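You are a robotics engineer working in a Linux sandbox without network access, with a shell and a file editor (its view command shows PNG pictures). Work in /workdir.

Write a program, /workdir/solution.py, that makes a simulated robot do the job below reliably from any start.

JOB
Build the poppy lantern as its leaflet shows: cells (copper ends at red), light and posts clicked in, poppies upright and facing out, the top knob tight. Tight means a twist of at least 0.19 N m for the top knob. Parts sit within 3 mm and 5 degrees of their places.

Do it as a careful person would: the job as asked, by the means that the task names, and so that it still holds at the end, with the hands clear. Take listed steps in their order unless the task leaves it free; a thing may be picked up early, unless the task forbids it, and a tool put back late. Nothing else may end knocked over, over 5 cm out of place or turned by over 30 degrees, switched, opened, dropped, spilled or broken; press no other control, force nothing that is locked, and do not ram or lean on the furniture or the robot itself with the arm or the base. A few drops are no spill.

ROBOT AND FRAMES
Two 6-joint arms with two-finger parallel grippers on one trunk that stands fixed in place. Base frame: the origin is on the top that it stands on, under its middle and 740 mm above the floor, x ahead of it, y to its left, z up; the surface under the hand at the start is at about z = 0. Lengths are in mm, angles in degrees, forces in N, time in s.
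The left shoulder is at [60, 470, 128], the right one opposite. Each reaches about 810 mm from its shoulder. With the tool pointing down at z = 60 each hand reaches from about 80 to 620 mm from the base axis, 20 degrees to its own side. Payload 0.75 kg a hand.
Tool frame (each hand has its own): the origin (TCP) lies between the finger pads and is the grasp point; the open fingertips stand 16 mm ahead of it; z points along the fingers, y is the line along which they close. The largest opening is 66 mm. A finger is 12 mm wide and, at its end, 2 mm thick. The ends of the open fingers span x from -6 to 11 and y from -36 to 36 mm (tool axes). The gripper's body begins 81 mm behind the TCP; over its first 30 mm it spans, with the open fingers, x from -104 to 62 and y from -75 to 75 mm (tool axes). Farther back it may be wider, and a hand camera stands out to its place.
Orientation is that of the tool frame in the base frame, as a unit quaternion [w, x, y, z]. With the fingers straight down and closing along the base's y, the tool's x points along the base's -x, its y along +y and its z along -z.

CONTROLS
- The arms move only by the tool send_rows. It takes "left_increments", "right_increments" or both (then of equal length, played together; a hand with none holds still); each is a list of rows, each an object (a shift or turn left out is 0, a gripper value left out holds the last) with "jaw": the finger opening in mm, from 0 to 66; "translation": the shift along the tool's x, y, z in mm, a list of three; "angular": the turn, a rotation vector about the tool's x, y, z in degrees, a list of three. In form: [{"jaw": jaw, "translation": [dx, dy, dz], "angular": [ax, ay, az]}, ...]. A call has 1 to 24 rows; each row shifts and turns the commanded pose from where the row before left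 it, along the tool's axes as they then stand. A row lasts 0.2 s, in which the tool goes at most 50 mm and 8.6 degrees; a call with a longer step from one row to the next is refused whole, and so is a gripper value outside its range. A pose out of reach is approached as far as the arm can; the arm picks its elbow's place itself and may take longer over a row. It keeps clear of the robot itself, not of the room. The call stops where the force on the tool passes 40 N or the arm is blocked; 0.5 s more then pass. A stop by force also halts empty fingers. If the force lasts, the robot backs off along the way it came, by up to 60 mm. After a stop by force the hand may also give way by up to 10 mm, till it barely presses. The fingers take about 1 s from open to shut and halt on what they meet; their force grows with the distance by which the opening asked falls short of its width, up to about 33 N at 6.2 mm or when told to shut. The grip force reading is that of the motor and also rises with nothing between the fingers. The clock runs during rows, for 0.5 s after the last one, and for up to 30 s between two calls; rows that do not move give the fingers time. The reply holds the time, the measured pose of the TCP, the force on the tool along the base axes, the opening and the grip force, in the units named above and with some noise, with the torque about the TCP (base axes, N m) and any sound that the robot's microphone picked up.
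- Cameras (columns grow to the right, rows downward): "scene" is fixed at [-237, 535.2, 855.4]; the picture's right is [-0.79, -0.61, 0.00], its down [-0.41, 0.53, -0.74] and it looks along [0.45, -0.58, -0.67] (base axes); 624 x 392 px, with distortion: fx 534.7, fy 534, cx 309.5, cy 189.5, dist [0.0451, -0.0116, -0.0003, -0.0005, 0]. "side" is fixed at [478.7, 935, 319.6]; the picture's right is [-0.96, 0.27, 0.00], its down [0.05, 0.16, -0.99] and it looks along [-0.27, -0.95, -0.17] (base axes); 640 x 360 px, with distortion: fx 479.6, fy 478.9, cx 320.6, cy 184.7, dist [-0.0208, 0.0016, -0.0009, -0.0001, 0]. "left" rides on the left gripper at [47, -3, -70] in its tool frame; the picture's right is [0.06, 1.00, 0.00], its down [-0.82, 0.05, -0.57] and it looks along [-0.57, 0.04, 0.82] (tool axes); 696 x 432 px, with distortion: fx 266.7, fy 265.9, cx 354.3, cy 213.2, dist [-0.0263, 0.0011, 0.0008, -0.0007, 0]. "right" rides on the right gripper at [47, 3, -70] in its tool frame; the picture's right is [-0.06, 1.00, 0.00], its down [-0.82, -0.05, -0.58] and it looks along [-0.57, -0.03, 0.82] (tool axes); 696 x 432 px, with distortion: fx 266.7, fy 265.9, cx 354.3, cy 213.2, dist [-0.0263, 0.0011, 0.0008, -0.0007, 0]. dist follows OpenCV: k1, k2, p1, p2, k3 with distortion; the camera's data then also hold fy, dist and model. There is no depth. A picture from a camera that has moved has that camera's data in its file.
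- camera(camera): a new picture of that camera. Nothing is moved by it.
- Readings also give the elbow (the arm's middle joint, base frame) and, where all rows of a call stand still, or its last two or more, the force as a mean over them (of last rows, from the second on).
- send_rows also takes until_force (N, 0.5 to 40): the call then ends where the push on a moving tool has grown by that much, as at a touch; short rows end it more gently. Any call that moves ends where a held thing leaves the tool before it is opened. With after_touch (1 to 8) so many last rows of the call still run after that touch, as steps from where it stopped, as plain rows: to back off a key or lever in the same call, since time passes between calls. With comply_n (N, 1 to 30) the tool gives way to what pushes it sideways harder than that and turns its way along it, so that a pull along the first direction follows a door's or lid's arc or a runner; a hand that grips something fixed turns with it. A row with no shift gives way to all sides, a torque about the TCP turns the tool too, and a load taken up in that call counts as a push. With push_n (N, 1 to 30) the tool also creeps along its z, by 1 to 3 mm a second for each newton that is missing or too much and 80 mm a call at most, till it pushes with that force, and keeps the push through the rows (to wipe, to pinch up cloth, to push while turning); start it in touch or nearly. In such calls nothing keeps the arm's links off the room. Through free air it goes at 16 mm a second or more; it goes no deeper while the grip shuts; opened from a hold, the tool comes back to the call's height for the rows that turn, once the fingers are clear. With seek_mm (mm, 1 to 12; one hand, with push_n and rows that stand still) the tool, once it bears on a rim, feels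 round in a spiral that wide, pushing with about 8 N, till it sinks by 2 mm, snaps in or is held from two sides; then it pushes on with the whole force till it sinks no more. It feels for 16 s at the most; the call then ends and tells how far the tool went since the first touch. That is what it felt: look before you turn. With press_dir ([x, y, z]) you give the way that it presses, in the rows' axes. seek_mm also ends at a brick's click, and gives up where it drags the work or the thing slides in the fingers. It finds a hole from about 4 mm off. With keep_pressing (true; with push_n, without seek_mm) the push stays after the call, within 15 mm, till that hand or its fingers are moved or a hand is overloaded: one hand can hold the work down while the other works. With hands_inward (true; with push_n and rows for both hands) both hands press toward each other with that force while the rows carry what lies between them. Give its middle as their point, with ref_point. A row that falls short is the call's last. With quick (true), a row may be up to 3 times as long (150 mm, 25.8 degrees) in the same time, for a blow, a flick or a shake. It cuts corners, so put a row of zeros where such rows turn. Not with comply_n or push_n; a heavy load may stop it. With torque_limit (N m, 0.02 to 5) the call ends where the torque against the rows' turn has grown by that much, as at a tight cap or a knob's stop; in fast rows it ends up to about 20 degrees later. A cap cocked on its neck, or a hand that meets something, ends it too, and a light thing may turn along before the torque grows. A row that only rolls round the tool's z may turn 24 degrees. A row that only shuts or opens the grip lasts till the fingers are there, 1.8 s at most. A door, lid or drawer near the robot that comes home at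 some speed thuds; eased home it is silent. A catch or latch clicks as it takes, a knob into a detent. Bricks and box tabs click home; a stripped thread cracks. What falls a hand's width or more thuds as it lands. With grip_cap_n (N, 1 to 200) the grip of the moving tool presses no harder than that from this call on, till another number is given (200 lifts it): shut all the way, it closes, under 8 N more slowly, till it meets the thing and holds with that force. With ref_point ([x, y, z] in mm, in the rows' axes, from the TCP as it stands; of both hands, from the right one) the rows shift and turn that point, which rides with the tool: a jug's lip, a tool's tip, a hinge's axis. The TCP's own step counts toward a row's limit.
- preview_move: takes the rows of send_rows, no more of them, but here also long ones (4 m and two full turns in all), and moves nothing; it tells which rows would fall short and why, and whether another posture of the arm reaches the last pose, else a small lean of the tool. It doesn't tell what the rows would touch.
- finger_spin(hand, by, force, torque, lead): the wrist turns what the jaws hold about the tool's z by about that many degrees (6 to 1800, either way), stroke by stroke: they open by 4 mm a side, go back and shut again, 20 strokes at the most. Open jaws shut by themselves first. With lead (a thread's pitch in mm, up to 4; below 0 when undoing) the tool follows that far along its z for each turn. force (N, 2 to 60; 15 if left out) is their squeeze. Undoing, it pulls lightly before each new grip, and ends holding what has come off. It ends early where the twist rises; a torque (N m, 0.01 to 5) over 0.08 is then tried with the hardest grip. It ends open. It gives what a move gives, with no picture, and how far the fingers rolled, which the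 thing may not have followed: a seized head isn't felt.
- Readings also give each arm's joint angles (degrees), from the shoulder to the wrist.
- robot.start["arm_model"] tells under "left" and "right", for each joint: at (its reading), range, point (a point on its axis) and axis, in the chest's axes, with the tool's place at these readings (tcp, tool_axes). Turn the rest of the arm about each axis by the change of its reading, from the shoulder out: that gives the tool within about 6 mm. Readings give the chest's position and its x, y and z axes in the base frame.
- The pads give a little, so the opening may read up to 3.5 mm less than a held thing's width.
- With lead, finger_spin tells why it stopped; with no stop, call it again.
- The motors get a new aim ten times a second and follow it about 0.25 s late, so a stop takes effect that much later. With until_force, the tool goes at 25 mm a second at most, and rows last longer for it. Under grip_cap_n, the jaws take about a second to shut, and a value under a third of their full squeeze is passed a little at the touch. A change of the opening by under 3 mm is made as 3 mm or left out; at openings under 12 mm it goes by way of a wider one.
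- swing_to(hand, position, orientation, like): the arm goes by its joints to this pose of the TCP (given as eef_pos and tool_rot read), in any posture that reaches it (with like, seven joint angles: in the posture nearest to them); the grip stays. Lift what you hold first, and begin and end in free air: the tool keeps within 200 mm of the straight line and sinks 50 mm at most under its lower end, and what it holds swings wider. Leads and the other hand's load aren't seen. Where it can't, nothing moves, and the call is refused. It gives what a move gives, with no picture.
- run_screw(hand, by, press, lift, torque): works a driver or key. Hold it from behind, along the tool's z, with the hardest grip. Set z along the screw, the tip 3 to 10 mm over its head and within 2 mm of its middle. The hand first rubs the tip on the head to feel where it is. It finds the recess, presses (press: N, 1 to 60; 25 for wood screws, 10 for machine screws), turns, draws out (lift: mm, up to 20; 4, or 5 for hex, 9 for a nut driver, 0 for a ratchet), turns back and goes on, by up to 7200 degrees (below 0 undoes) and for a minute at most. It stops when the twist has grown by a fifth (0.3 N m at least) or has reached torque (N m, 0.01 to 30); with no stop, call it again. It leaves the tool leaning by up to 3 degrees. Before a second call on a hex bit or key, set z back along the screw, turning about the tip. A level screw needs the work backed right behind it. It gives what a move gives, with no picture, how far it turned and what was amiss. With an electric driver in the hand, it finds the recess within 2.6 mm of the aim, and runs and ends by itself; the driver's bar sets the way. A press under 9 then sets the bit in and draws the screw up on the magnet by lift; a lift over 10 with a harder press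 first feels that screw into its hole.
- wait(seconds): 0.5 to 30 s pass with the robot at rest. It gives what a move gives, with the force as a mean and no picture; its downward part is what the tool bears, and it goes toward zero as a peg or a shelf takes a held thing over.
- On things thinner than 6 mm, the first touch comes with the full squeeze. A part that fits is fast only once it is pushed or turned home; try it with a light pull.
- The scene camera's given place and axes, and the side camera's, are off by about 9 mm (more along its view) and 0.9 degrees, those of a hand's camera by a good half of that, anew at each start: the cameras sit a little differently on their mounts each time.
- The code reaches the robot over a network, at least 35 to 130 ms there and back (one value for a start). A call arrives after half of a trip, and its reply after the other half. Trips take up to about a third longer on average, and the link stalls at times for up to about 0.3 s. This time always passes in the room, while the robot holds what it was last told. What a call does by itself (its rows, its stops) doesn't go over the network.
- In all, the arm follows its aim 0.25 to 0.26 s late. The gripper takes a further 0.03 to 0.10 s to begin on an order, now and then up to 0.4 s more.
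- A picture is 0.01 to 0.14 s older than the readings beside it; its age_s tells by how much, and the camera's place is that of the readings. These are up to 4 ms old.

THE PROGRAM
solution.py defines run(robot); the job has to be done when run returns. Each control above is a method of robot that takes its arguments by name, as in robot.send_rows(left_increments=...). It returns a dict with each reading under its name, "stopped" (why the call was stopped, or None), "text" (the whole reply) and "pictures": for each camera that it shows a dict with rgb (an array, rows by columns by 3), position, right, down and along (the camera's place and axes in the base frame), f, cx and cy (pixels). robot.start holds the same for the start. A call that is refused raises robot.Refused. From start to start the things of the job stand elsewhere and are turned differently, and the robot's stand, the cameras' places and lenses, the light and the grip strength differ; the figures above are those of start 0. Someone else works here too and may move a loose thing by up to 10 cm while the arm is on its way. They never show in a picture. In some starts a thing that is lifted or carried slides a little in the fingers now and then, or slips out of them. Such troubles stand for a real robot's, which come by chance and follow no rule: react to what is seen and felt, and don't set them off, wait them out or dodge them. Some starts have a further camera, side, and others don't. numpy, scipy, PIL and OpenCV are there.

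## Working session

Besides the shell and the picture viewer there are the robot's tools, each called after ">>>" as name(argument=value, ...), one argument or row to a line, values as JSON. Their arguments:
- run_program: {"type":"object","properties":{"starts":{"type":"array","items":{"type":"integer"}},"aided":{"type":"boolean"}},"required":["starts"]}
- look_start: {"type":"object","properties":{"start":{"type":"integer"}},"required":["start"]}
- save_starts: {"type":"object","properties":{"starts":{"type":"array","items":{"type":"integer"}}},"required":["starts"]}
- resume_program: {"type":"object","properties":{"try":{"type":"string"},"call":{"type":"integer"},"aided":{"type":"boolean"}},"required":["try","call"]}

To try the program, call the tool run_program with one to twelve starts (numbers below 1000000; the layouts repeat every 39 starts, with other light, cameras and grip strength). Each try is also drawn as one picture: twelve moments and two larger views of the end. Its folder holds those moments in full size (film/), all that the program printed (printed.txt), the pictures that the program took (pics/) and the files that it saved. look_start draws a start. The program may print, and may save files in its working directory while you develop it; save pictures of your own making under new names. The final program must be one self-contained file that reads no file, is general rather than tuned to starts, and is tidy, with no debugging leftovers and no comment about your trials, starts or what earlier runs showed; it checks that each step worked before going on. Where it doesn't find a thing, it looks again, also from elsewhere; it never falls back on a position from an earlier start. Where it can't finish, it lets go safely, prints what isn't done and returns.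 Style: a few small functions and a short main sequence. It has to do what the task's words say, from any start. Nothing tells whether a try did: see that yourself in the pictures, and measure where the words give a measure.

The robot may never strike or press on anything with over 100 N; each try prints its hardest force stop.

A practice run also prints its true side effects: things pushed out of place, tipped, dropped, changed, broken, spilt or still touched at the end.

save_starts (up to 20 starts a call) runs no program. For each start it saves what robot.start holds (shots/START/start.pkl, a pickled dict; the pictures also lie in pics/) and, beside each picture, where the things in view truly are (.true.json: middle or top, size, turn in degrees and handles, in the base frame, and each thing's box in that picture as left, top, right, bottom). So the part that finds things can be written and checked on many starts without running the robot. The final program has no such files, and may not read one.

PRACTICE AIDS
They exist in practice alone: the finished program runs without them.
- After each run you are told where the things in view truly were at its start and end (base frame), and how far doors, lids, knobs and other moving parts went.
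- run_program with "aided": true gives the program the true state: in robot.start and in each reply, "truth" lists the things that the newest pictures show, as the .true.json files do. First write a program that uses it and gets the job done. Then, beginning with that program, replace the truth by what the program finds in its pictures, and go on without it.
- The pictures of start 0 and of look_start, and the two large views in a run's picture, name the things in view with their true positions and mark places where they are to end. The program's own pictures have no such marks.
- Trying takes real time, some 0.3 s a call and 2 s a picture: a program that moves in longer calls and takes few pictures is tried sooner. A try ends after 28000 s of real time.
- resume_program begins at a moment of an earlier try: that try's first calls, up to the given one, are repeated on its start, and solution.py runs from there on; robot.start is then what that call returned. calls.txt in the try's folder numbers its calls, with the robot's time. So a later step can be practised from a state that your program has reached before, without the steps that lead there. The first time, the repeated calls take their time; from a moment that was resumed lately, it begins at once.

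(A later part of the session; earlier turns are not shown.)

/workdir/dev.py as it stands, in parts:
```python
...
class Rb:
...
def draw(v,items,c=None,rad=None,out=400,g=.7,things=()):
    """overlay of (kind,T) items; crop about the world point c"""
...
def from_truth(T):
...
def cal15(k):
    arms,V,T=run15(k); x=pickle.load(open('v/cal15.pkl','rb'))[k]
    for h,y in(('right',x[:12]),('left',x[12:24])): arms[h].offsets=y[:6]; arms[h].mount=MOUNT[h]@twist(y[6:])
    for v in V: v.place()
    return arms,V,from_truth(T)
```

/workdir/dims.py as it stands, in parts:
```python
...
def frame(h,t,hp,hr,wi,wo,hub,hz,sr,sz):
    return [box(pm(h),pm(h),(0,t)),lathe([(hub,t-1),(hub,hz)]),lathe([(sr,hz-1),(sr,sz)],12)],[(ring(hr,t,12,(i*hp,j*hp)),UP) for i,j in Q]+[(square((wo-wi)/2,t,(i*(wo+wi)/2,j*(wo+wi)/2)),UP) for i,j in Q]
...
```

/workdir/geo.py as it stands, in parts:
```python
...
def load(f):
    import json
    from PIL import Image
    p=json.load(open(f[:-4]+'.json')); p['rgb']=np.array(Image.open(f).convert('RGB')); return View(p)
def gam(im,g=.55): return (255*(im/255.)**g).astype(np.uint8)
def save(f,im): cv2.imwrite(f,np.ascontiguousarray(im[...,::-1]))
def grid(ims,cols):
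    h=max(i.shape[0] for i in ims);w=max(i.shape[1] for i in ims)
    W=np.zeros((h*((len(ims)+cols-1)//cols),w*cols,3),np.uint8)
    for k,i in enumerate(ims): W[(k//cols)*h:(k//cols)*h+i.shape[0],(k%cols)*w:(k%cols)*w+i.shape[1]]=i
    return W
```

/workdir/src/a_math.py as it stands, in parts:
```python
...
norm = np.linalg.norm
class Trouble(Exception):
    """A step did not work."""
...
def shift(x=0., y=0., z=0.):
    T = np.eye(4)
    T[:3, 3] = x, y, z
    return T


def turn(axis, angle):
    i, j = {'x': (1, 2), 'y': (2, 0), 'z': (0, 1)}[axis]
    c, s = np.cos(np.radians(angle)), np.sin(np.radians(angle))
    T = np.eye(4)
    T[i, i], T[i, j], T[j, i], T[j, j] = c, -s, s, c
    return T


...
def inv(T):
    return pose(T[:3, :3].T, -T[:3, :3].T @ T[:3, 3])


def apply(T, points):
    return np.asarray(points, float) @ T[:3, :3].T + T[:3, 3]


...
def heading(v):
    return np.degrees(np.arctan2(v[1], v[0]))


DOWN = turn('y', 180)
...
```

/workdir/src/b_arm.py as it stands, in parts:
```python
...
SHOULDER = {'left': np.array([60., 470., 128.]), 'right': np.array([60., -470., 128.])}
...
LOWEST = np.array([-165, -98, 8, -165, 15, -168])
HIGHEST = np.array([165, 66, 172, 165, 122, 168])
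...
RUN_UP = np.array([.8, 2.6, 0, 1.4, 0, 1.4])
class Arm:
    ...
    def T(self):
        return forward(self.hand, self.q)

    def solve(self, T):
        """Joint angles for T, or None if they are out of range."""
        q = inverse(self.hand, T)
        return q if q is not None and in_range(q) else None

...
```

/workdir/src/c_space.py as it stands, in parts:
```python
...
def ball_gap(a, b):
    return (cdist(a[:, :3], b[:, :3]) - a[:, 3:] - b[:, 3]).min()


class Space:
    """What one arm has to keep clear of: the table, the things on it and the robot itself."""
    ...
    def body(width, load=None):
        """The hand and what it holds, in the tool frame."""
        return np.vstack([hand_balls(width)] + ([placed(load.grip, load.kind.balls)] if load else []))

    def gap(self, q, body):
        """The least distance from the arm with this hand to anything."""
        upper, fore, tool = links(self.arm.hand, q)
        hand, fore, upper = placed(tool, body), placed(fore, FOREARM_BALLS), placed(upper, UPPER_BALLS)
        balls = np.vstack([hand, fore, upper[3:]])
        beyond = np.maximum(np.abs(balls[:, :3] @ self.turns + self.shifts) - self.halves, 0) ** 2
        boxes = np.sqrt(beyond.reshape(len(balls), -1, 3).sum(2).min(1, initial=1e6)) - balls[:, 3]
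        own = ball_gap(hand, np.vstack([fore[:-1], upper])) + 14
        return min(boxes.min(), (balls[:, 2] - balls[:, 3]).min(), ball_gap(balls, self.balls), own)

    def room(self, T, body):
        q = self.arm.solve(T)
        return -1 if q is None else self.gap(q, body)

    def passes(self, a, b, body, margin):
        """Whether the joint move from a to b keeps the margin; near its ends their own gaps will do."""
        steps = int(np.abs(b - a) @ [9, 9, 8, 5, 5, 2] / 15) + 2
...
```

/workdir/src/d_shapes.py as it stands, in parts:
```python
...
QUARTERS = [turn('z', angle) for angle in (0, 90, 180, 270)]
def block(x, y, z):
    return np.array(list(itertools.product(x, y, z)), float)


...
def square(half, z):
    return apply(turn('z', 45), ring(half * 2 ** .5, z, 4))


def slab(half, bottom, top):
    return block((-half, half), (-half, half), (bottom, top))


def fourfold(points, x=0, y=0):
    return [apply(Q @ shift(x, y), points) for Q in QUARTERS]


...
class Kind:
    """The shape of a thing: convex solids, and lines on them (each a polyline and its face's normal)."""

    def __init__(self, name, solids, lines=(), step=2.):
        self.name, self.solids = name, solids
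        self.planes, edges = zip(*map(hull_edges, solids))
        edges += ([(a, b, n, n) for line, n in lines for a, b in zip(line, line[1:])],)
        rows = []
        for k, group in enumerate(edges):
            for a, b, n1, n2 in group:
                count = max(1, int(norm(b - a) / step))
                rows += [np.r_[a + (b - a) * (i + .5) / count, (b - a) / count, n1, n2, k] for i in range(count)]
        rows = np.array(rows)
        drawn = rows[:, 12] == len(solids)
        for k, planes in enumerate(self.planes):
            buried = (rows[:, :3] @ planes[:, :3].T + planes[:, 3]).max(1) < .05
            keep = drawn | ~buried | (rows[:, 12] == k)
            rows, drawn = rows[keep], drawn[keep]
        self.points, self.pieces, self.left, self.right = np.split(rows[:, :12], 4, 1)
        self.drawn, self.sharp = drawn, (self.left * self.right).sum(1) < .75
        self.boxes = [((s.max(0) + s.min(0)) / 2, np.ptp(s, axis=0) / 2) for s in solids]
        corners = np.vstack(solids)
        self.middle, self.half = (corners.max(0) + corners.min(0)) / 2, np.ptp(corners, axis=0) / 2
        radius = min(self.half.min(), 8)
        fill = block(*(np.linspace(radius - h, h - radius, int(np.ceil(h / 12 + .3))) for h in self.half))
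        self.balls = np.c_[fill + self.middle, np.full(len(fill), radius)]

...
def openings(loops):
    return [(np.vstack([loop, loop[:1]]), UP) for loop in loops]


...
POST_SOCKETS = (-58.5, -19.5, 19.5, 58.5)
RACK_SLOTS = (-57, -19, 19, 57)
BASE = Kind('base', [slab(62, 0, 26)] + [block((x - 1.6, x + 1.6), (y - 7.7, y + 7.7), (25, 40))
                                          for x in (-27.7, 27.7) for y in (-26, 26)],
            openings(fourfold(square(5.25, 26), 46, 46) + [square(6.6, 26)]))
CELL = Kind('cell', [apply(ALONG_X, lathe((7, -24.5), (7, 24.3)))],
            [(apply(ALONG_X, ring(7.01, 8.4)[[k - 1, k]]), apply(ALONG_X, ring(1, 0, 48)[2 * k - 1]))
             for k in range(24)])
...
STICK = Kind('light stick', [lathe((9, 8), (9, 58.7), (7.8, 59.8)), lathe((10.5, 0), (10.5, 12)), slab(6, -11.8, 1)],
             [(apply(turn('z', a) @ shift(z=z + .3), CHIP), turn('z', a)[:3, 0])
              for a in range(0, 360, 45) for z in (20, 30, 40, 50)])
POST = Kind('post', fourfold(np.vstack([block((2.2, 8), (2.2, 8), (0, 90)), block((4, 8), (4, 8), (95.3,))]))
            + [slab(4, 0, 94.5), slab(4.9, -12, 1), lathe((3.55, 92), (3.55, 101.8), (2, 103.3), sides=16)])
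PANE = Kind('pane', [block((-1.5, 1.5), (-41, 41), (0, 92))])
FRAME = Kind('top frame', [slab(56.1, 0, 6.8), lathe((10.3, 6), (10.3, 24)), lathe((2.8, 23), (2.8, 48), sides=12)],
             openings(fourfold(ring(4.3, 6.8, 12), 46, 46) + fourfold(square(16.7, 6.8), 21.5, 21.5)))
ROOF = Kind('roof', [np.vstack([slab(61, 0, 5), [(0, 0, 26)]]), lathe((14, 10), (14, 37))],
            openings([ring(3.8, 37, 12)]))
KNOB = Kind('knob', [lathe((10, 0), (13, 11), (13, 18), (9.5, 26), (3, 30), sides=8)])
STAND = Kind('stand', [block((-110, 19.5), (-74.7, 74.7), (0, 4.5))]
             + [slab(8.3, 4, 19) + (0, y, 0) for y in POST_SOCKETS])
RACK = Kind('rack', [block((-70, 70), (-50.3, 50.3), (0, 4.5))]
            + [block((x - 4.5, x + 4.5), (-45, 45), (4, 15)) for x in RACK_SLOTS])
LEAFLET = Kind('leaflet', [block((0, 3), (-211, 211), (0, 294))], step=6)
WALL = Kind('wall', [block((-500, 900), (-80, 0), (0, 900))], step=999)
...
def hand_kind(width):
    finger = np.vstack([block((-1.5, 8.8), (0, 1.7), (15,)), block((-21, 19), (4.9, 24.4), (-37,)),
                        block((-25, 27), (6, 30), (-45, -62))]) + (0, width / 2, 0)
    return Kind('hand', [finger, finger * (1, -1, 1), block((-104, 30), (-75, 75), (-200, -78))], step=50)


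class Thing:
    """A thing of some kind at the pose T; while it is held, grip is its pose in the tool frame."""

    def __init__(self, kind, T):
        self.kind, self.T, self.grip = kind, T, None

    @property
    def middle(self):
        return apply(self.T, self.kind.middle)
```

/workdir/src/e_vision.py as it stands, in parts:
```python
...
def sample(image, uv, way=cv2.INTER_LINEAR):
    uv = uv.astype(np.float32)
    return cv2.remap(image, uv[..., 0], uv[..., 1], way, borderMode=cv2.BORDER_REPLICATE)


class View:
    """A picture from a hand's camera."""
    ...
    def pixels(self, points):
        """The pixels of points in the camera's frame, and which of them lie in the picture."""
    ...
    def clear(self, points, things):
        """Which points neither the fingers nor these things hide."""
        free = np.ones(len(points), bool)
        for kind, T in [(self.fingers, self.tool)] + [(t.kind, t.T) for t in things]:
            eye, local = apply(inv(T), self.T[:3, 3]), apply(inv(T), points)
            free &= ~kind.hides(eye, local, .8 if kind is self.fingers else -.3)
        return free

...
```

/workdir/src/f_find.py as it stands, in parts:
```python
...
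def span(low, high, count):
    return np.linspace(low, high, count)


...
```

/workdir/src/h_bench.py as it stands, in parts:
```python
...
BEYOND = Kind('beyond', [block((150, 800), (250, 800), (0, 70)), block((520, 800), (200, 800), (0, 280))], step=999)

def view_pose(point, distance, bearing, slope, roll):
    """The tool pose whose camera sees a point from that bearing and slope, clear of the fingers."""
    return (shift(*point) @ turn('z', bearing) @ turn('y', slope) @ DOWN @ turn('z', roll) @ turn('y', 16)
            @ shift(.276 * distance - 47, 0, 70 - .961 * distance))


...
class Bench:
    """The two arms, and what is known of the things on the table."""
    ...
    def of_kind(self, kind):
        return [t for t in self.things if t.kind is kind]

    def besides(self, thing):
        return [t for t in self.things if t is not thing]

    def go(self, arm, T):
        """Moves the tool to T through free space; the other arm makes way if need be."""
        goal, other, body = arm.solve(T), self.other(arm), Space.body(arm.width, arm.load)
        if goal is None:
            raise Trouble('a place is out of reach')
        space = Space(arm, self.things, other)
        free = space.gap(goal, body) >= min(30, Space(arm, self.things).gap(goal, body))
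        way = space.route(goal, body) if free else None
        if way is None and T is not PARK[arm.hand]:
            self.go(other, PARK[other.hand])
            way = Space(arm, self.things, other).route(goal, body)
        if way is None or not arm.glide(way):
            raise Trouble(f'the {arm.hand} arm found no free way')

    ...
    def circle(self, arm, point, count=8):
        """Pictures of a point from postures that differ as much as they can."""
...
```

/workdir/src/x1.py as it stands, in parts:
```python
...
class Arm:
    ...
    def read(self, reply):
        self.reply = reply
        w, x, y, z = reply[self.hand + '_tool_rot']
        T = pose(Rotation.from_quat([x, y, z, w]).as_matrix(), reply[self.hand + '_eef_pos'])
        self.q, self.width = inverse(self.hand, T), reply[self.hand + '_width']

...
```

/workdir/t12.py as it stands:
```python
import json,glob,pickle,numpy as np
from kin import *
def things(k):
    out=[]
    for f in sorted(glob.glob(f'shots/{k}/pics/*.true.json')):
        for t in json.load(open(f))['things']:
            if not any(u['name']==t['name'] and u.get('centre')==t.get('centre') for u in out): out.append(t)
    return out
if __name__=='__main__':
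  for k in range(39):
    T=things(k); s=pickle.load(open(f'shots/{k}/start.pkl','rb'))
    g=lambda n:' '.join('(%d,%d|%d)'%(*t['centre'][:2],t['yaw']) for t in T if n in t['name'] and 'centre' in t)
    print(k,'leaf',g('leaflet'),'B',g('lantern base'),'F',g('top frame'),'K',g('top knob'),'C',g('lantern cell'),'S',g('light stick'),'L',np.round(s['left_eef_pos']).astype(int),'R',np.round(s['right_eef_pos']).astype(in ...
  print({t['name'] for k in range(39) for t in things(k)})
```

View /workdir/runs/016_start1/film.png

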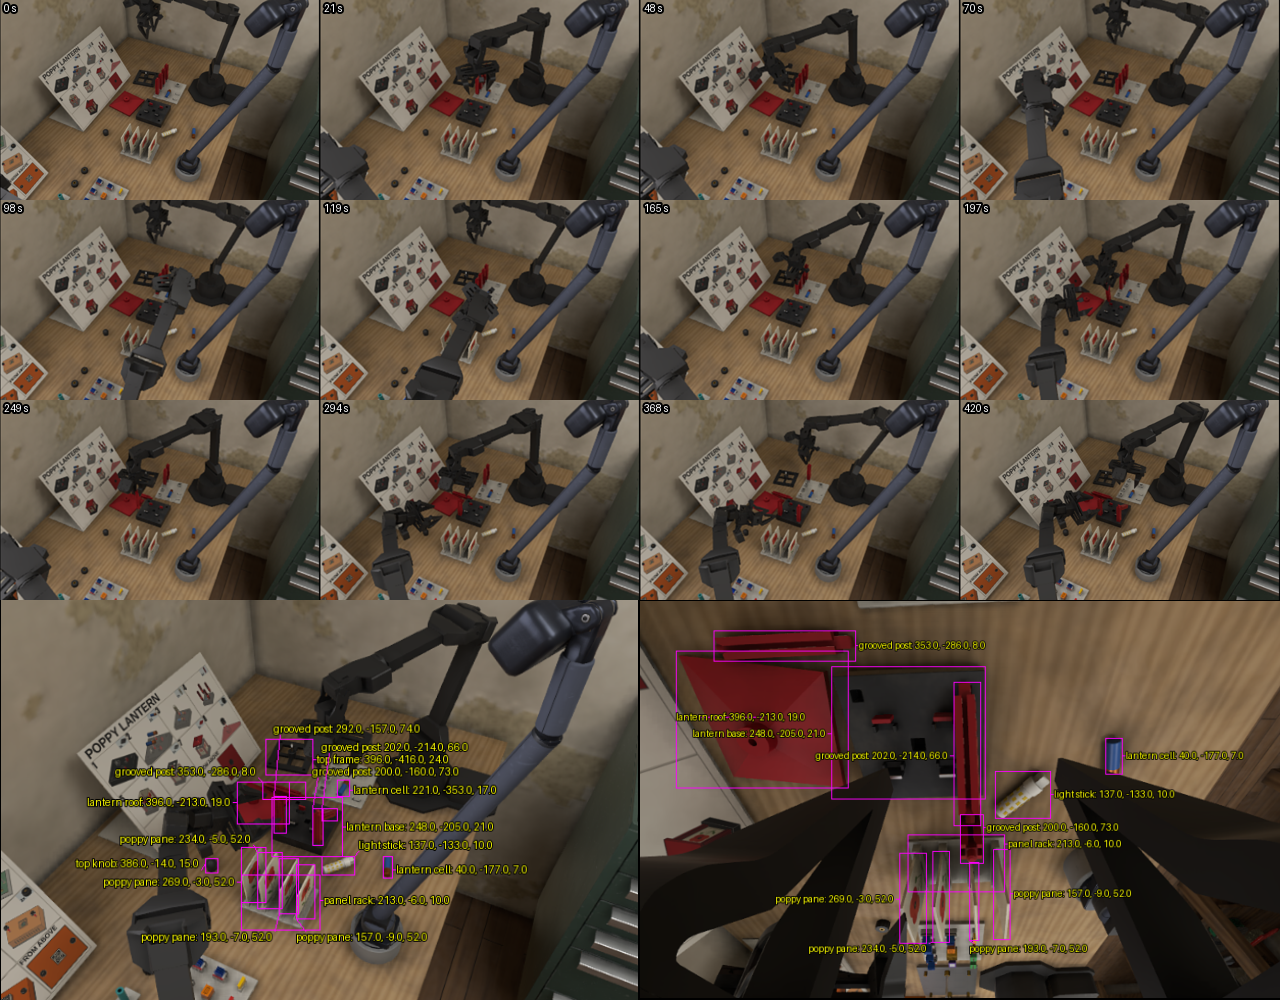

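```bash
cd /workdir
python - <<'E'
from dev import *
R=pickle.load(open('runs/016_start1/rec.pkl','rb'))
print([(r[0],len(r[1])) for r in R])
ims=[]
for i in (2,4,12,14):
    for v in R[i][1]:
        ims.append(gam(cv2.imdecode(v[0],1),.6))
save('v/a.png',grid(ims[:6],2))
E
ls v | head -50; ls; python -c "
import json;print(json.dumps(json.load(open('shots/1/pics/000_scene.true.json')))[:3000])"
```

```text
[('pick post', 2), ('held', 1), ('hover', 2), ('pushed', 2), ('placed', 2), ('pick post', 2), ('held', 1), ('hover', 2), ('pushed', 2), ('placed', 2), ('pick post', 2), ('held', 1), ('hover', 2), ('pushed', 2), ('placed', 2), ('pick post', 2), ('held', 1), ('hover', 2), ('pushed', 2), ('placed', 2)]
a.png
b.png
basefits.pkl
cal15.pkl
caldata.pkl
scene0.png
scene18.png
scene27.png
scene36.png
scene9.png
th15.pkl
views9.pkl
build.sh
dev.py
dims.py
dry.py
fit.py
geo.py
kin.py
lay.py
mont.py
pics
plot.py
pr.sh
runs
shots
solution.py
src
start0
sv.py
t1.py
t10.py
t11.py
t12.py
t13.py
t14.py
t15.py
t16.py
t17.py
t18.py
t19.py
t2.py
t20.py
t21.py
t22.py
t23.py
t24.py
t25.py
t26.py
t3.py
t4.py
t5.py
t6.py
t7.py
t8.py
t9.py
v
xarm.py
xrun.py
{"time_s": 0.0, "things": [{"name": "lantern base", "centre": [248.0, -205.0, 21.0], "size": [124.0, 124.0, 41.0], "yaw": -88.0, "tilt": 0, "foot_top_z": [0.0, 41.0], "box": [265, 193, 334, 251]}, {"name": "poppy pane", "centre": [157.0, -9.0, 52.0], "size": [82.0, 3.0, 92.0], "yaw": -87.0, "tilt": 3, "foot_top_z": [6.0, 99.0], "box": [289, 259, 307, 312]}, {"name": "poppy pane", "centre": [193.0, -7.0, 52.0], "size": [82.0, 3.0, 92.0], "yaw": -87.0, "tilt": 3, "foot_top_z": [6.0, 99.0], "box": [272, 253, 291, 307]}, {"name": "poppy pane", "centre": [234.0, -5.0, 52.0], "size": [82.0, 3.0, 92.0], "yaw": -87.0, "tilt": 3, "foot_top_z": [6.0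, 99.0], "box": [251, 247, 275, 302]}, {"name": "poppy pane", "centre": [269.0, -3.0, 52.0], "size": [82.0, 3.0, 92.0], "yaw": -87.0, "tilt": 3, "foot_top_z": [6.0, 99.0], "box": [235, 242, 259, 296]}, {"name": "top frame", "centre": [396.0, -416.0, 24.0], "size": [112.0, 112.0, 48.0], "yaw": -80.0, "tilt": 0, "foot_top_z": [0.0, 48.0], "box": [259, 136, 310, 171]}, {"name": "lantern roof", "centre": [396.0, -213.0, 19.0], "size": [122.0, 122.0, 37.0], "yaw": -97.0, "tilt": 0, "foot_top_z": [0.0, 37.0], "box": [212, 178, 282, 229]}, {"name": "lantern cell", "centre": [40.0, -177.0, 7.0], "size": [50.0, 14.0, 14.0], "yaw": 107.0, "tilt": 0, "foot_top_z": [0.0, 14.0], "box": [374, 251, 383, 272]}, {"name": "lantern cell", "centre": [238.0, -348.0, 17.0], "size": [50.0, 14.0, 14.0], "yaw": -87.0, "tilt": 8, "foot_top_z": [9.0, 25.0], "box": [322, 175, 334, 191]}, {"name": "light stick", "centre": [137.0, -133.0, 10.0], "size": [21.0, 21.0, 72.0], "yaw": 48.0, "tilt": 92, "foot_top_z": [-2.0, 22.0], "box": [314, 251, 346, 269]}, {"name": "grooved post", "centre": [285.0, -323.0, 65.0], "size": [16.0, 16.0, 115.0], "yaw": -87.0, "tilt": 0, "foot_top_z": [7.0, 122.0], "box": [303, 152, 312, 186]}, {"name": "grooved post", "centre": [286.0, -362.0, 65.0], "size": [16.0, 16.0, 115.0], "yaw": -87.0, "tilt": 0, "foot_top_z": [7.0, 122.0], "box": [309, 142, 318, 176]}, {"name": "grooved post", "centre": [288.0, -401.0, 65.0], "size": [16.0, 16.0, 115.0], "yaw": -87.0, "tilt": 0, "foot_top_z": [7.0, 122.0], "box": [315, 133, 324, 166]}, {"name": "grooved post", "centre": [290.0, -440.0, 65.0], "size": [16.0, 16.0, 115.0], "yaw": -87.0, "tilt": 0, "foot_top_z": [7.0, 122.0], "box": [321, 124, 329, 157]}, {"name": "top knob", "centre": [386.0, -14.0, 15.0], "size": [26.0, 26.0, 30.0],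 "yaw": -117.0, "tilt": 0, "foot_top_z": [0.0, 30.0], "box": [200, 253, 212, 267]}, {"name": "fan guard", "centre": [390.0, 450.0, 5.0], "size": [45.0, 45.0, 10.0], "yaw": -90.0, "tilt": 0, "foot_top_z": [0.0, 10.0]}]}
```

View /workdir/v/a.png

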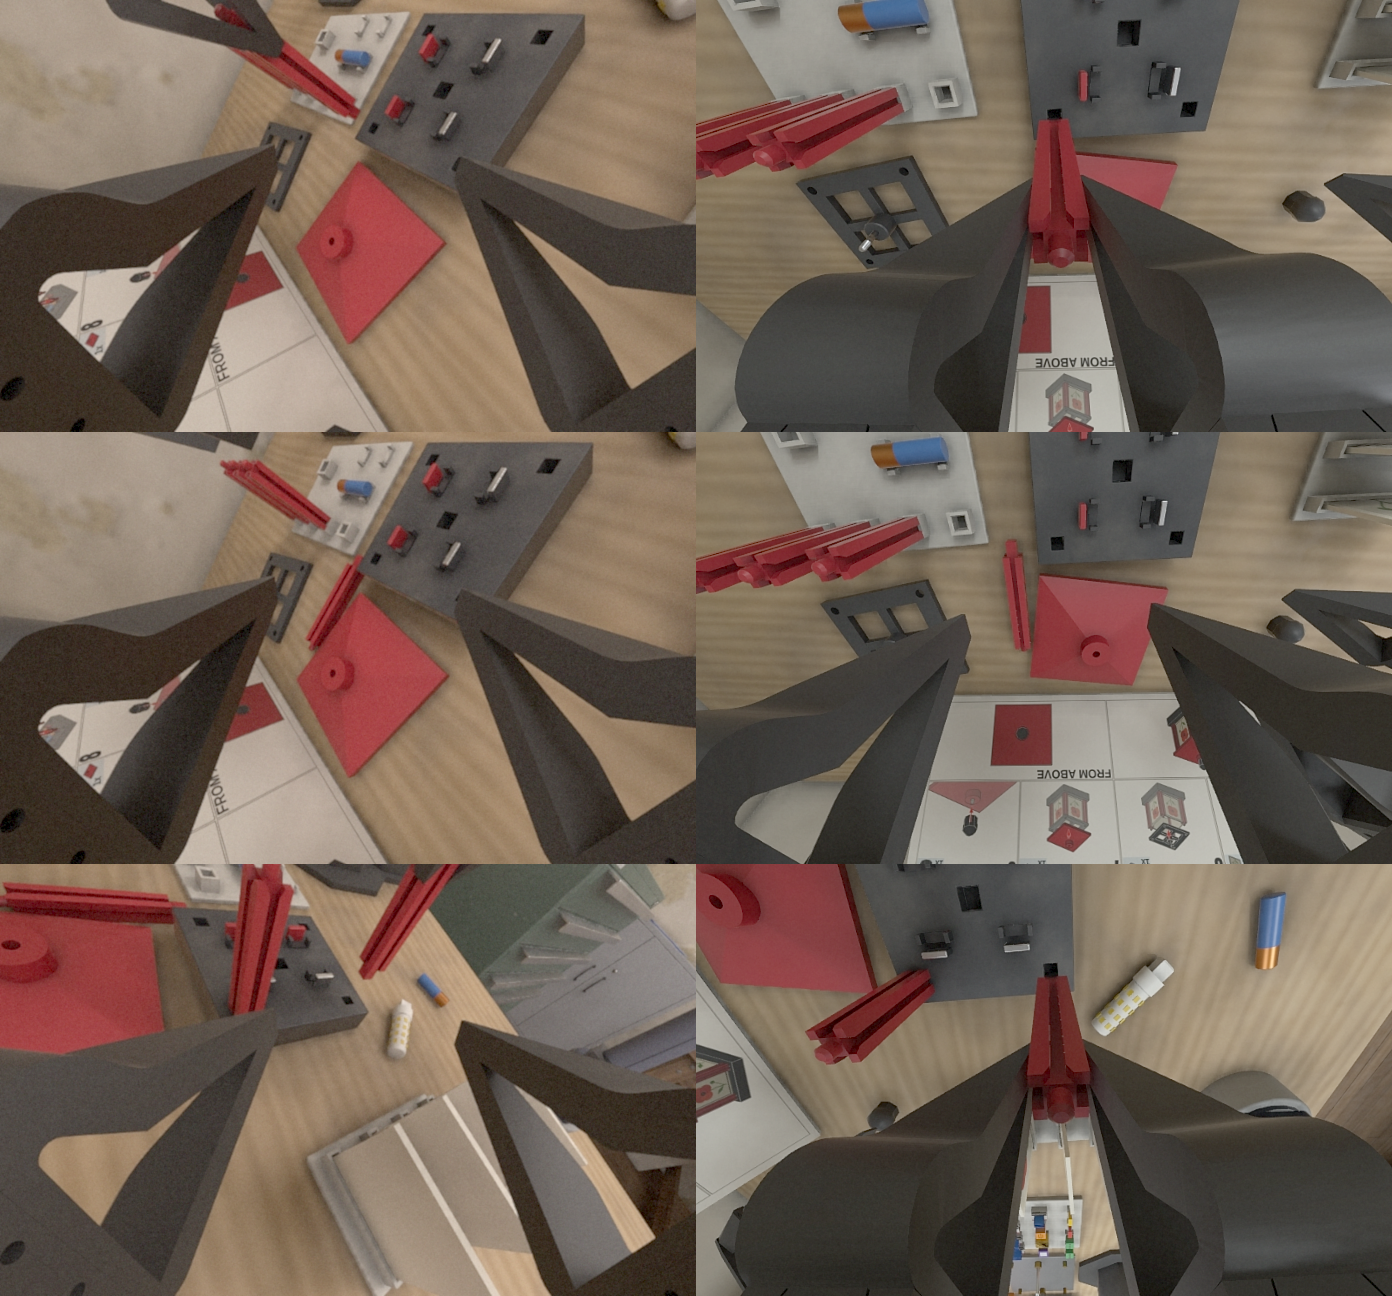

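```bash
cd /workdir && python - <<'E'
from dev import *
R=pickle.load(open('runs/016_start1/rec.pkl','rb'))+pickle.load(open('runs/016_start0/rec.pkl','rb'))
kinds={k.name:k for k in (BASE,CELL,STICK,POST,PANE,FRAME,ROOF,KNOB,STAND,RACK)}
class A: pass
def mk(v):
    w=View.__new__(View); w.rgb=cv2.imdecode(v[0],1); w.arm=A(); w.arm.hand,w.T,w.tool,w.focus,w.centre,w.dist,wd,w.arm.wood,w.arm.mount=v[1:]; w.fingers=hand_kind(round(wd)); return w
ims=[]
C=[]
for tag,V,I in R:
    if tag in('hover','pushed','placed'):
        b=I[1][1]
        for v in V:
            w=mk(v)
            for y in(-26,26):
                p=apply(b,[(x,y,32) for x in(-27,0,27)])
                if w.pixels(apply(inv(w.T),p))[1].all() and w.clear(p,[]).all(): C.append((norm(w.T[:3,3]-p[1]),w,b,y,p[1]))
C.sort(key=lambda c:c[0])
for d,w,b,y,p in [C[i] for i in (0,2,4,6,9,12)]:
    ims.append(draw(w,[(CELL,b@shift(0,y,35))][:0],p,40,450,.5)); print(d,apply(inv(b),w.T[:3,3]),y)
save('v/a.png',grid(ims,3))
E
```

```text
162.58159704334238 [ 48.61   4.91 185.7 ] 26
184.72928775376676 [ 83.67 -44.73 180.73] 26
207.3782099911652 [-143.14  101.12  161.9 ] 26
208.71877957637687 [-144.68   98.52  163.8 ] 26
210.11340440957056 [-122.76   70.53  172.57] -26
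217.73524164808828 [-132.37   76.35  197.38] 26
```

View /workdir/v/a.png

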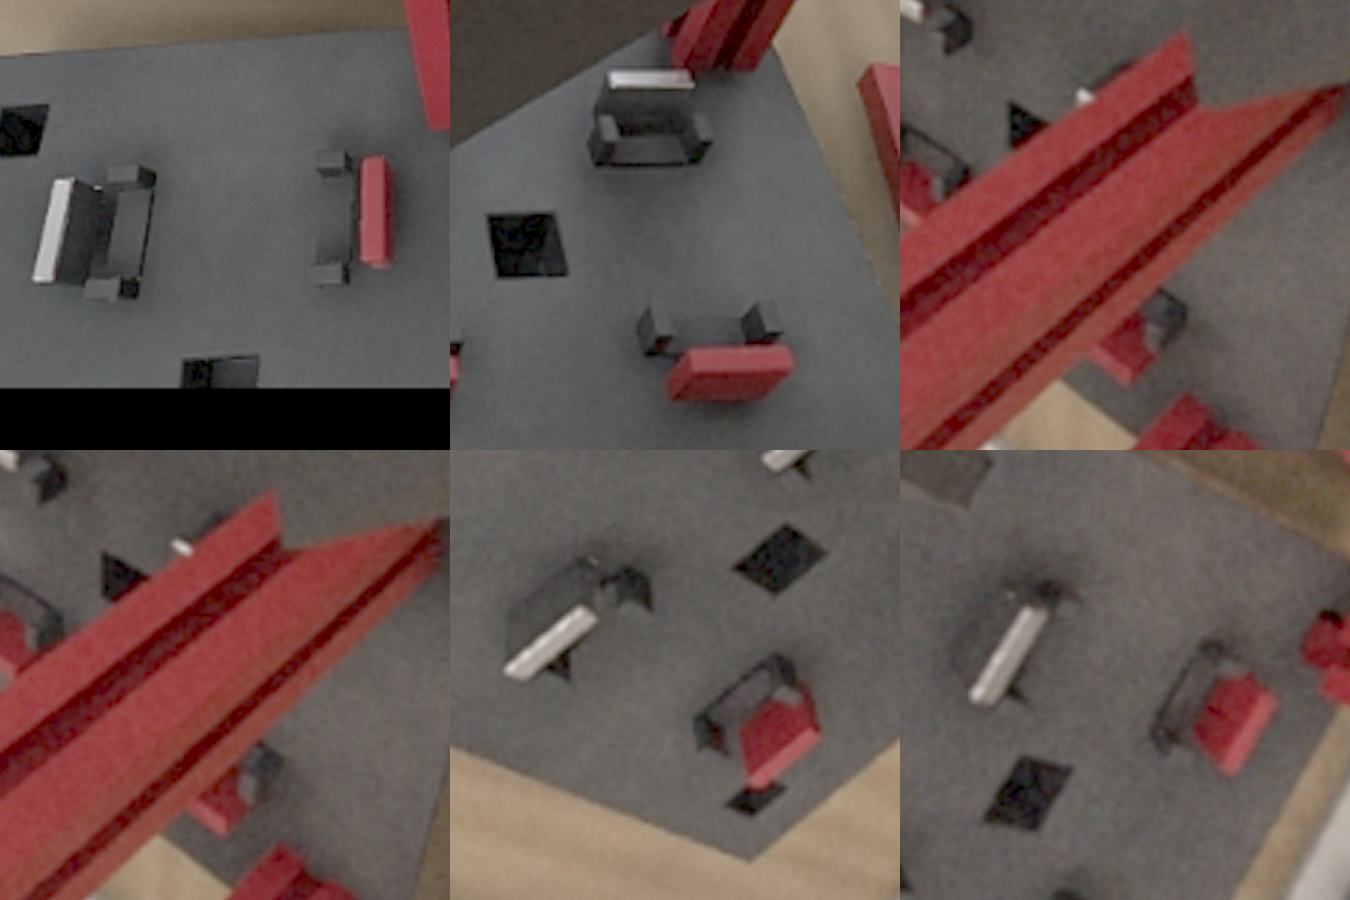

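```bash
cd /workdir && cat > t27.py <<'E'
from dev import *
ims=[]
for k in (1,3,8,13):
    arms,V,TH=cal15(k); st=[t for t in TH if t.kind is STAND][0]
    c=apply(st.T,(-55,0,5)); P=apply(st.T,block((-100,-10),(-70,70),(5,)))
    V=[v for v in V if v.pixels(apply(inv(v.T),P))[1].all()]
    V.sort(key=lambda v:-v.clear(apply(st.T,block(span(-100,-20,5),span(-70,70,7),(6,))),[]).sum()*10+norm(v.T[:3,3]-c)/3)
    for v in V[:2]:
        xs,ys=np.meshgrid(np.arange(-115,25,.35),np.arange(80,-80,-.35))
        pts=apply(inv(v.T)@st.T,np.dstack([xs,ys,np.full_like(xs,5)]))
        im=gam(sample(v.rgb,v.pixels(pts)[0],cv2.INTER_CUBIC),1.)
        for x in range(-100,21,20):
            for y in range(-60,61,20): cv2.circle(im,(int((x+115)/.35),int((80-y)/.35)),2,(0,0,255),-1)
        ims.append(im); print(k,apply(inv(st.T),v.T[:3,3]))
save('v/a.png',grid(ims,4))
E
python t27.py
```

```text
1 [118.4   34.06 263.61]
1 [ 43.87 -89.99 336.72]
3 [ 93.39 179.34 206.79]
3 [ -4.72  87.42 333.35]
8 [  3.06  89.47 340.6 ]
8 [-144.31  253.61  319.55]
13 [-37.33 -87.55 334.76]
13 [ 18.23 116.15 336.11]
```

View /workdir/v/a.png

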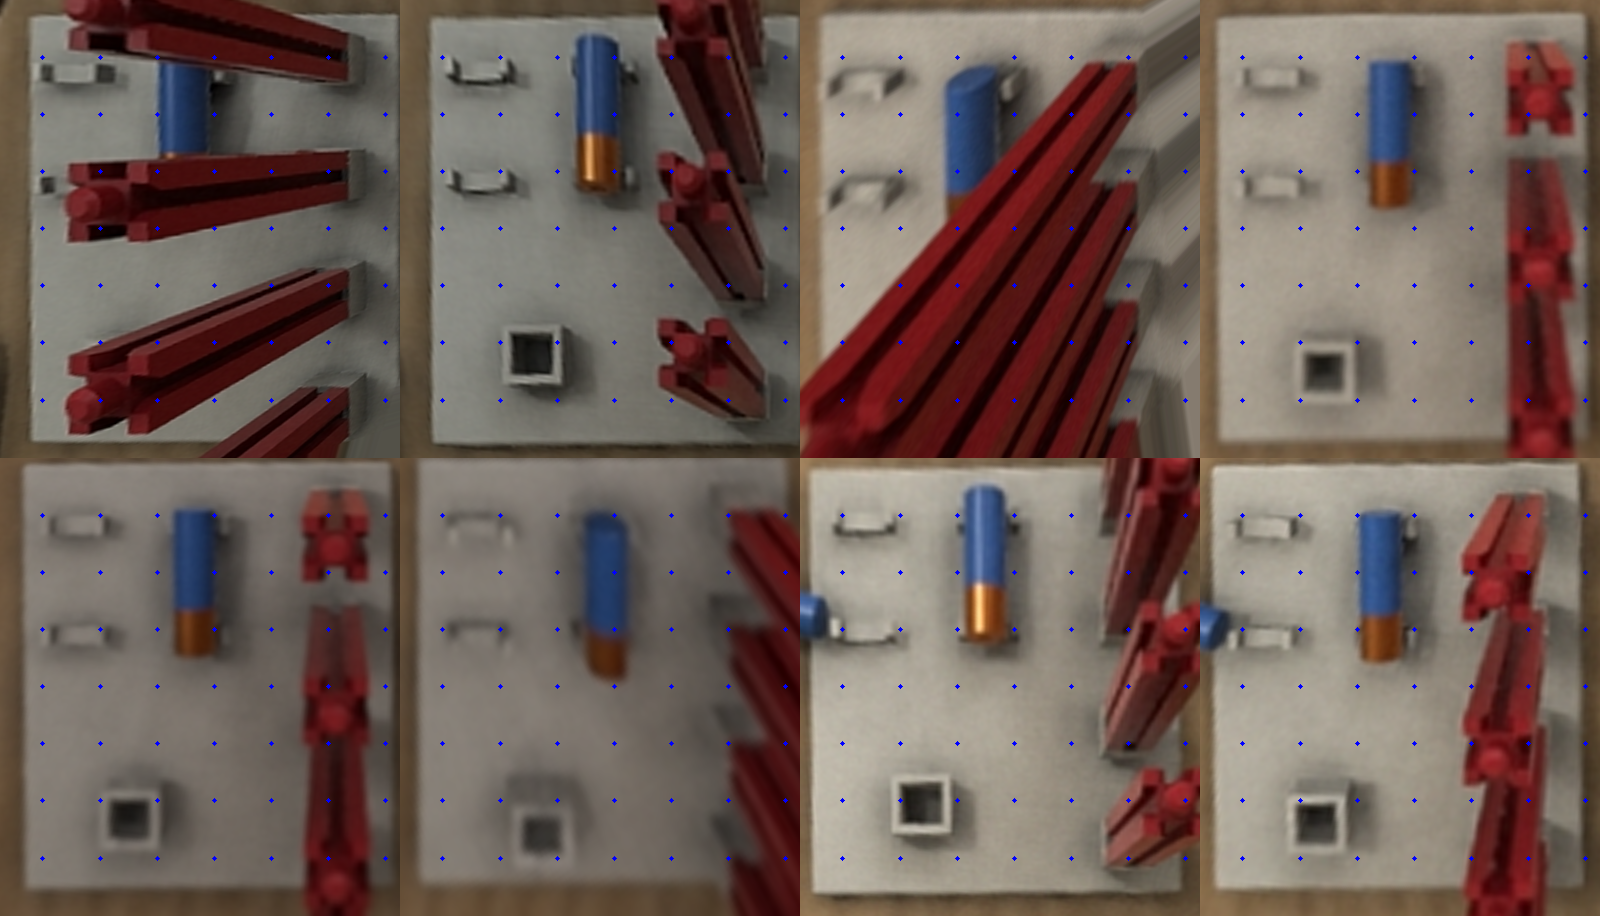

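```bash
cd /workdir && python - <<'E'
import re
p='src/d_shapes.py'; s=open(p).read()
s=s.replace('''    """The shape of a thing: convex solids, and lines on them (each a polyline and its face's normal)."""

    def __init__(self, name, solids, lines=(), step=2.):''','''    """The shape of a thing: convex solids, lines on them (a polyline and its face's normal), and faint bumps."""

    def __init__(self, name, solids, lines=(), bumps=(), step=2.):''')
s=s.replace("np.ptp(s, axis=0) / 2) for s in solids]","np.ptp(s, axis=0) / 2) for s in (*solids, *bumps)]")
s=s.replace("""openings(fourfold(square(5.25, 26), 46, 46) + [square(6.6, 26)]))""","""openings(fourfold(square(5.25, 26), 46, 46) + [square(6.6, 26)]),
            [block((x - 2.5, x + 2.5), (y - 10.5, y + 10.5), (26, 35)) for x in (-20, 20) for y in (-26, 26)])""")
s=s.replace("""+ [slab(8.3, 4, 19) + (0, y, 0) for y in POST_SOCKETS])""","""+ [slab(8.3, 4, 19) + (0, y, 0) for y in POST_SOCKETS],
             bumps=[slab(10, 4, 19) + (-68, -45, 0)]
             + [block((x - 10.5, x + 10.5), (y - 2.5, y + 2.5), (4, 15)) for x in (-88, -48) for y in (16, 54)])""")
s=s.replace('''    """A thing of some kind at the pose T; while it is held, grip is its pose in the tool frame."""

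    def __init__(self, kind, T):
        self.kind, self.T, self.grip = kind, T, None
''','''    """A thing of some kind at the pose T, maybe in a seat; while it is held, grip is its pose in the tool frame."""

    def __init__(self, kind, T, seat=None):
        self.kind, self.T, self.seat, self.grip = kind, T, seat, None
''')
s+='''class Seat:
    """A place on a carrier, or on the table, into which a thing slides down by depth."""

    def __init__(self, carrier, place, depth=0):
        self.carrier, self.place, self.depth = carrier, place, depth

    @property
    def T(self):
        return self.carrier.T @ self.place if self.carrier else self.place


'''
open(p,'w').write(s)
E
cat > src/i_plan.py <<'E'
# ---------------------------------------------------------------- choosing grasps

LEANS = 0, -15, 15, -30, 30, -45, 45, -60, 60
LYING = turn('y', -90)
HOVER = 60


def grasps(points, yaws, leans, beyond, frame=np.eye(4)):
    """Tool poses from above, with the fingertips so far beyond a point, and less where they lean."""
    return [shift(*point) @ frame @ turn('z', yaw) @ turn('y', lean) @ DOWN
            @ shift(-3, 0, beyond - 15 - abs(lean) / 30) for point in points for yaw in yaws for lean in leans]


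def turns(axis, angles):
    return [turn(axis, angle) for angle in angles]


class Part:
    """How a kind of thing is handled.

    twins are the turns that leave it the same; dip is how far the fingers go down around it;
    rest is its pose when it is set down on the table for a new grasp.
    """

    def __init__(self, kind, width, dip, grasps, twins, rest):
        self.kind, self.width, self.dip, self.grasps, self.twins, self.rest = kind, width, dip, grasps, twins, rest
        self.body = Space.body(width + 13)


PARTS = {part.kind: part for part in [
    Part(CELL, 14, 15, grasps(block((0, -7, 7), (0,), (0,)), (0, 180), LEANS, 4.5),
         turns('x', (0, -15, 15, -30, 30)), shift(z=7)),
    Part(STICK, 18, 19, grasps([(0, 0, 40), (0, 0, 48)], (0, 180), LEANS, 5.5, inv(LYING)),
         QUARTERS, shift(z=10) @ turn('y', -91.5) @ shift(z=-30)),
    Part(POST, 16, 34, grasps([(0, 0, 82)], (0,), LEANS, 11) + grasps([(0, 0, 70)], (0, 180), LEANS, 5, inv(LYING)),
         QUARTERS, shift(z=8) @ LYING @ shift(z=-46)),
    Part(PANE, 3, 22, grasps(block((0,), (0, -12, 12), (83,)), (90, 270), LEANS, 10), [np.eye(4)], None),
    Part(FRAME, 21, 25, grasps([(0, 0, 17)], (0, 22, 45, 68), LEANS[:7], 6), QUARTERS, np.eye(4)),
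    Part(ROOF, 28, 16, grasps([(0, 0, 31)], (0, 22, 45, 68), LEANS[:7], 6), QUARTERS, np.eye(4)),
    Part(KNOB, 24, 25, grasps([(0, 0, 14.5)], (22.5,), LEANS, 7), turns('z', range(0, 360, 45)), np.eye(4))]}


def strain(q, T):
    """How awkward a posture is: by the tool's lean, a stretched elbow and joints near their ends."""
    near = np.maximum(0, 15 - np.minimum(q - LOWEST, HIGHEST - q))
    return 6 * (1 + T[2, 2]) + max(0, 45 - q[2]) / 12 + near.sum() / 10 + abs(q[3]) / 90 + abs(q[5]) / 400


class Planner:
    """Finds the arm and the grasp that take a thing to a seat, if need be by way of other places."""

    def __init__(self, bench, thing):
        self.bench, self.thing, self.part = bench, thing, PARTS[thing.kind]
        self.spaces = {arm: Space(arm, bench.besides(thing)) for arm in bench.arms}
        self.spin = turn('z', heading(thing.T[2, :2])) if thing.kind is STICK else np.eye(4)
        self.holds = [(arm, k) for arm in bench.arms for k in range(len(self.part.grasps))]

    def cost(self, arm, T, depth):
        """What it costs to come straight down to the tool pose T; infinite without reach or room."""
        heights = 0, 8, self.part.dip, depth + 25, max(HOVER, depth + 35)
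        way = []
        for z in heights:
            way.append(arm.solve(shift(z=z) @ T))
            if way[-1] is None:
                return np.inf
        gaps = []
        for q in way + [way[3] - RUN_UP]:
            gaps.append(self.spaces[arm].gap(q, self.part.body))
            if gaps[-1] < (2 if len(gaps) > 1 else .3):
                return np.inf
        return strain(way[0], T) + max(0, 8 - min(gaps[1:])) / 2

    def options(self, T, depth, holds):
        """For each hold that works with the thing at T: its cost and the best of the thing's twin poses."""
        found = {}
        for arm, k in holds:
            cost, i = min((self.cost(arm, T @ S @ self.grasp(k), depth), i) for i, S in enumerate(self.part.twins))
            if cost < np.inf:
                found[arm, k] = cost + norm(self.part.grasps[k][:2, 3] + 0 * self.part.grasps[k][:2, 2]) * 0, self.part.twins[i]
        return found

    def grasp(self, k):
        return self.spin @ self.part.grasps[k]

    def stations(self):
        """Free places where the thing can be set down, the handiest first."""
        bench, kind = self.bench, self.thing.kind
        if kind is PANE:
            return [Seat(seat.carrier, seat.place @ Q, seat.depth) for seat in bench.empty_seats(PANE)
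                    for Q in QUARTERS[::2]]
        space, spots = self.spaces[bench.arms[0]], block(span(140, 440, 11), span(-340, 140, 17), (0,))
        radius = norm(kind.half) + 25
        spots = [p for p in spots if space.clearance(np.array([[*p[:2], 30, radius]])) > 0]
        near = sorted(spots, key=lambda p: norm(p - (250, -170, 0)))[:3]
        between = sorted(spots, key=lambda p: norm(p - (200, 0, 0)))[:2]
        yaws = range(0, 360, 45) if kind.half[0] != kind.half[1] or self.part.rest[2, 2] < .5 else (0,)
        return [Seat(None, shift(*p) @ turn('z', yaw) @ self.part.rest @ inv(self.spin))
                for p in near + between for yaw in yaws]

    def plan(self, seats):
        """The next move toward one of the seats: arm, grasp, the twins to pick and to place, and where to."""
        thing = self.thing
        here = self.options(thing.T, thing.seat.depth if thing.seat else 0, self.holds)
        last = [h for h in self.holds if thing.kind is not KNOB or h[1] == 0]
        ends = [(seat, self.options(seat.T, seat.depth, last)) for seat in seats]
        moves = [(here[h][0] + 1.5 * there[h][0], h, seat, there[h][1]) for seat, there in ends for h in there if h in here]
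        if min((move[0] for move in moves), default=np.inf) > 10:
            finish = {h: 1.5 * min(there[h][0] for _, there in ends if h in there) for _, e in ends for h in e}
            useful = sorted(here, key=lambda h: here[h][0])[:24] + sorted(finish, key=finish.get)[:24]
            for seat in self.stations():
                there = self.options(seat.T, seat.depth, dict.fromkeys(useful))
                onward = min((there[h][0] + finish[h] for h in there if h in finish), default=30 + norm(seat.T[:2, 3] - (250, -170)) / 20)
                moves += [(here[h][0] + there[h][0] + 4 + onward, h, seat, there[h][1]) for h in there if h in here]
        if not moves:
            raise Trouble(f'no grasp reaches the {thing.kind.name}')
        cost, (arm, k), seat, twin = min(moves, key=lambda move: move[0])
        self.total = cost  #dev
        return arm, self.grasp(k), here[arm, k][1], twin, seat


E
python - <<'E'
p='/workdir/src/c_space.py'; s=open(p).read()
old=s[s.index("        beyond = np.maximum"):s.index("    def room(")]
new='''        own = ball_gap(hand, np.vstack([fore[:-1], upper])) + 14
        return min(self.clearance(balls), (balls[:, 2] - balls[:, 3]).min(), own)

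    def clearance(self, balls):
        beyond = np.maximum(np.abs(balls[:, :3] @ self.turns + self.shifts) - self.halves, 0) ** 2
        boxes = np.sqrt(beyond.reshape(len(balls), -1, 3).sum(2).min(1, initial=1e6)) - balls[:, 3]
        return min(boxes.min(), ball_gap(balls, self.balls))

'''
open(p,'w').write(s.replace(old,new))
p='/workdir/src/h_bench.py'; s=open(p).read()
s=s.replace('''    def go(self, arm, T):''','''    def empty_seats(self, kind, carriers=(BASE, RACK, STAND)):
        seats = [Seat(carrier, place, depth) for carrier in self.things if carrier.kind in carriers
                 for place, depth in SEATS.get((carrier.kind, kind), ())]
        return [seat for seat in seats if all(norm(t.T[:3, 3] - seat.T[:3, 3]) > 10 for t in self.of_kind(kind))]

    def go(self, arm, T):''')
s=s.replace('''

def view_pose''','''SEATS = {(STAND, POST): [(shift(0, y, 19), 12)  for y in POST_SOCKETS],
         (RACK, PANE): [(shift(x, 0, 6.5), 9) for x in RACK_SLOTS],
         (BASE, CELL): [(shift(0, y, 34.5), 13) for y in (-26, 26)],
         (BASE, STICK): [(shift(z=26), 12)],
         (BASE, POST): [(Q @ shift(46, 46, 26), 12) for Q in QUARTERS],
         (BASE, PANE): [(Q @ shift(46, 0, 26), 103) for Q in QUARTERS],
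         (BASE, FRAME): [(shift(z=121.3), 8)],
         (BASE, ROOF): [(shift(z=128), 41)],
         (BASE, KNOB): [(shift(z=165), 5)]}


def view_pose''',1)
open(p,'w').write(s)
E
cat > t28.py <<'E'
from dev import *
import sys
ks=list(map(int,sys.argv[1:]))
for k in ks:
    st=pickle.load(open(f'shots/{k}/start.pkl','rb')); B=Bench(Rb(st)); B.things=from_truth(true_things(k))+[Thing(WALL,shift(y=-580)),Thing(BEYOND,np.eye(4))]
    xm=max(t.middle[0]+(65 if t.kind in(ROOF,FRAME) else 15) for t in B.things if t.kind in(ROOF,FRAME,KNOB)); 
    B.things.append(Thing(LEAFLET,shift(max(490,xm+5),-80)@turn('y',25)))
    for t in B.of_kind(PANE):
        if t.T[0,0]>0: t.T=t.T@QUARTERS[2]
    for t in B.of_kind(CELL):
        if t.T[2,3]>8: t.T[2,3]=max(t.T[2,3],14)
    out=[]; t0=time.time()
    for kind in CELL,STICK,POST,PANE,FRAME,ROOF,KNOB:
        loose=B.of_kind(kind); out.append('| '+kind.name.split()[-1])
        for n in range(12):
            if not loose: break
            seats=B.empty_seats(kind,(BASE,)); t=loose[0]
            if kind is PANE: t=min(loose,key=lambda t:norm(t.T[:3,3]-SHOULDER['right']))
            P=Planner(B,t)
            try: arm,G,S0,S1,seat=P.plan(seats)
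            except Trouble: out.append('XXX'); loose.remove(t); B.things.remove(t); B.things.append(Thing(kind,seats[0].T)); continue
            a=t.T@S0@G; b=seat.T@S1@G; L=lambda T:int(round(np.degrees(np.arccos(min(1,-T[2,2])))))
            t.T=seat.T; t.seat=seat; fin=seat in seats
            out.append(f"{arm.hand[0]}{L(a)}/{L(b)}{'' if fin else '>'}({P.total:.0f})")
            if fin: loose.remove(t)
    print(k,' '.join(out),'%.0fs'%(time.time()-t0),flush=True)
E
(python t28.py $(seq 0 2 38) > v/p0.txt 2>&1 &) ; python t28.py $(seq 1 2 38) > v/p1.txt 2>&1; sleep 20; sort -n v/p0.txt v/p1.txt
```

```text
                                                                                 ~~~~~~~~~~^^^^^^^^^^^^^^^^
                                                                                 ~~~~~~~~~~^^^^^^^^^^^^^^^^
                  ^^^^^^^
                  ^^^^^^^
    for name,L in T.items():
    for name,L in T.items():
    st=pickle.load(open(f'shots/{k}/start.pkl','rb')); B=Bench(Rb(st)); B.things=from_truth(true_things(k))+[Thing(WALL,shift(y=-580)),Thing(BEYOND,np.eye(4))]
    st=pickle.load(open(f'shots/{k}/start.pkl','rb')); B=Bench(Rb(st)); B.things=from_truth(true_things(k))+[Thing(WALL,shift(y=-580)),Thing(BEYOND,np.eye(4))]
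  File "/workdir/dev.py", line 35, in from_truth
  File "/workdir/dev.py", line 35, in from_truth
  File "/workdir/t28.py", line 5, in <module>
  File "/workdir/t28.py", line 5, in <module>
AttributeError: 'list' object has no attribute 'items'
AttributeError: 'list' object has no attribute 'items'
Traceback (most recent call last):
Traceback (most recent call last):
```

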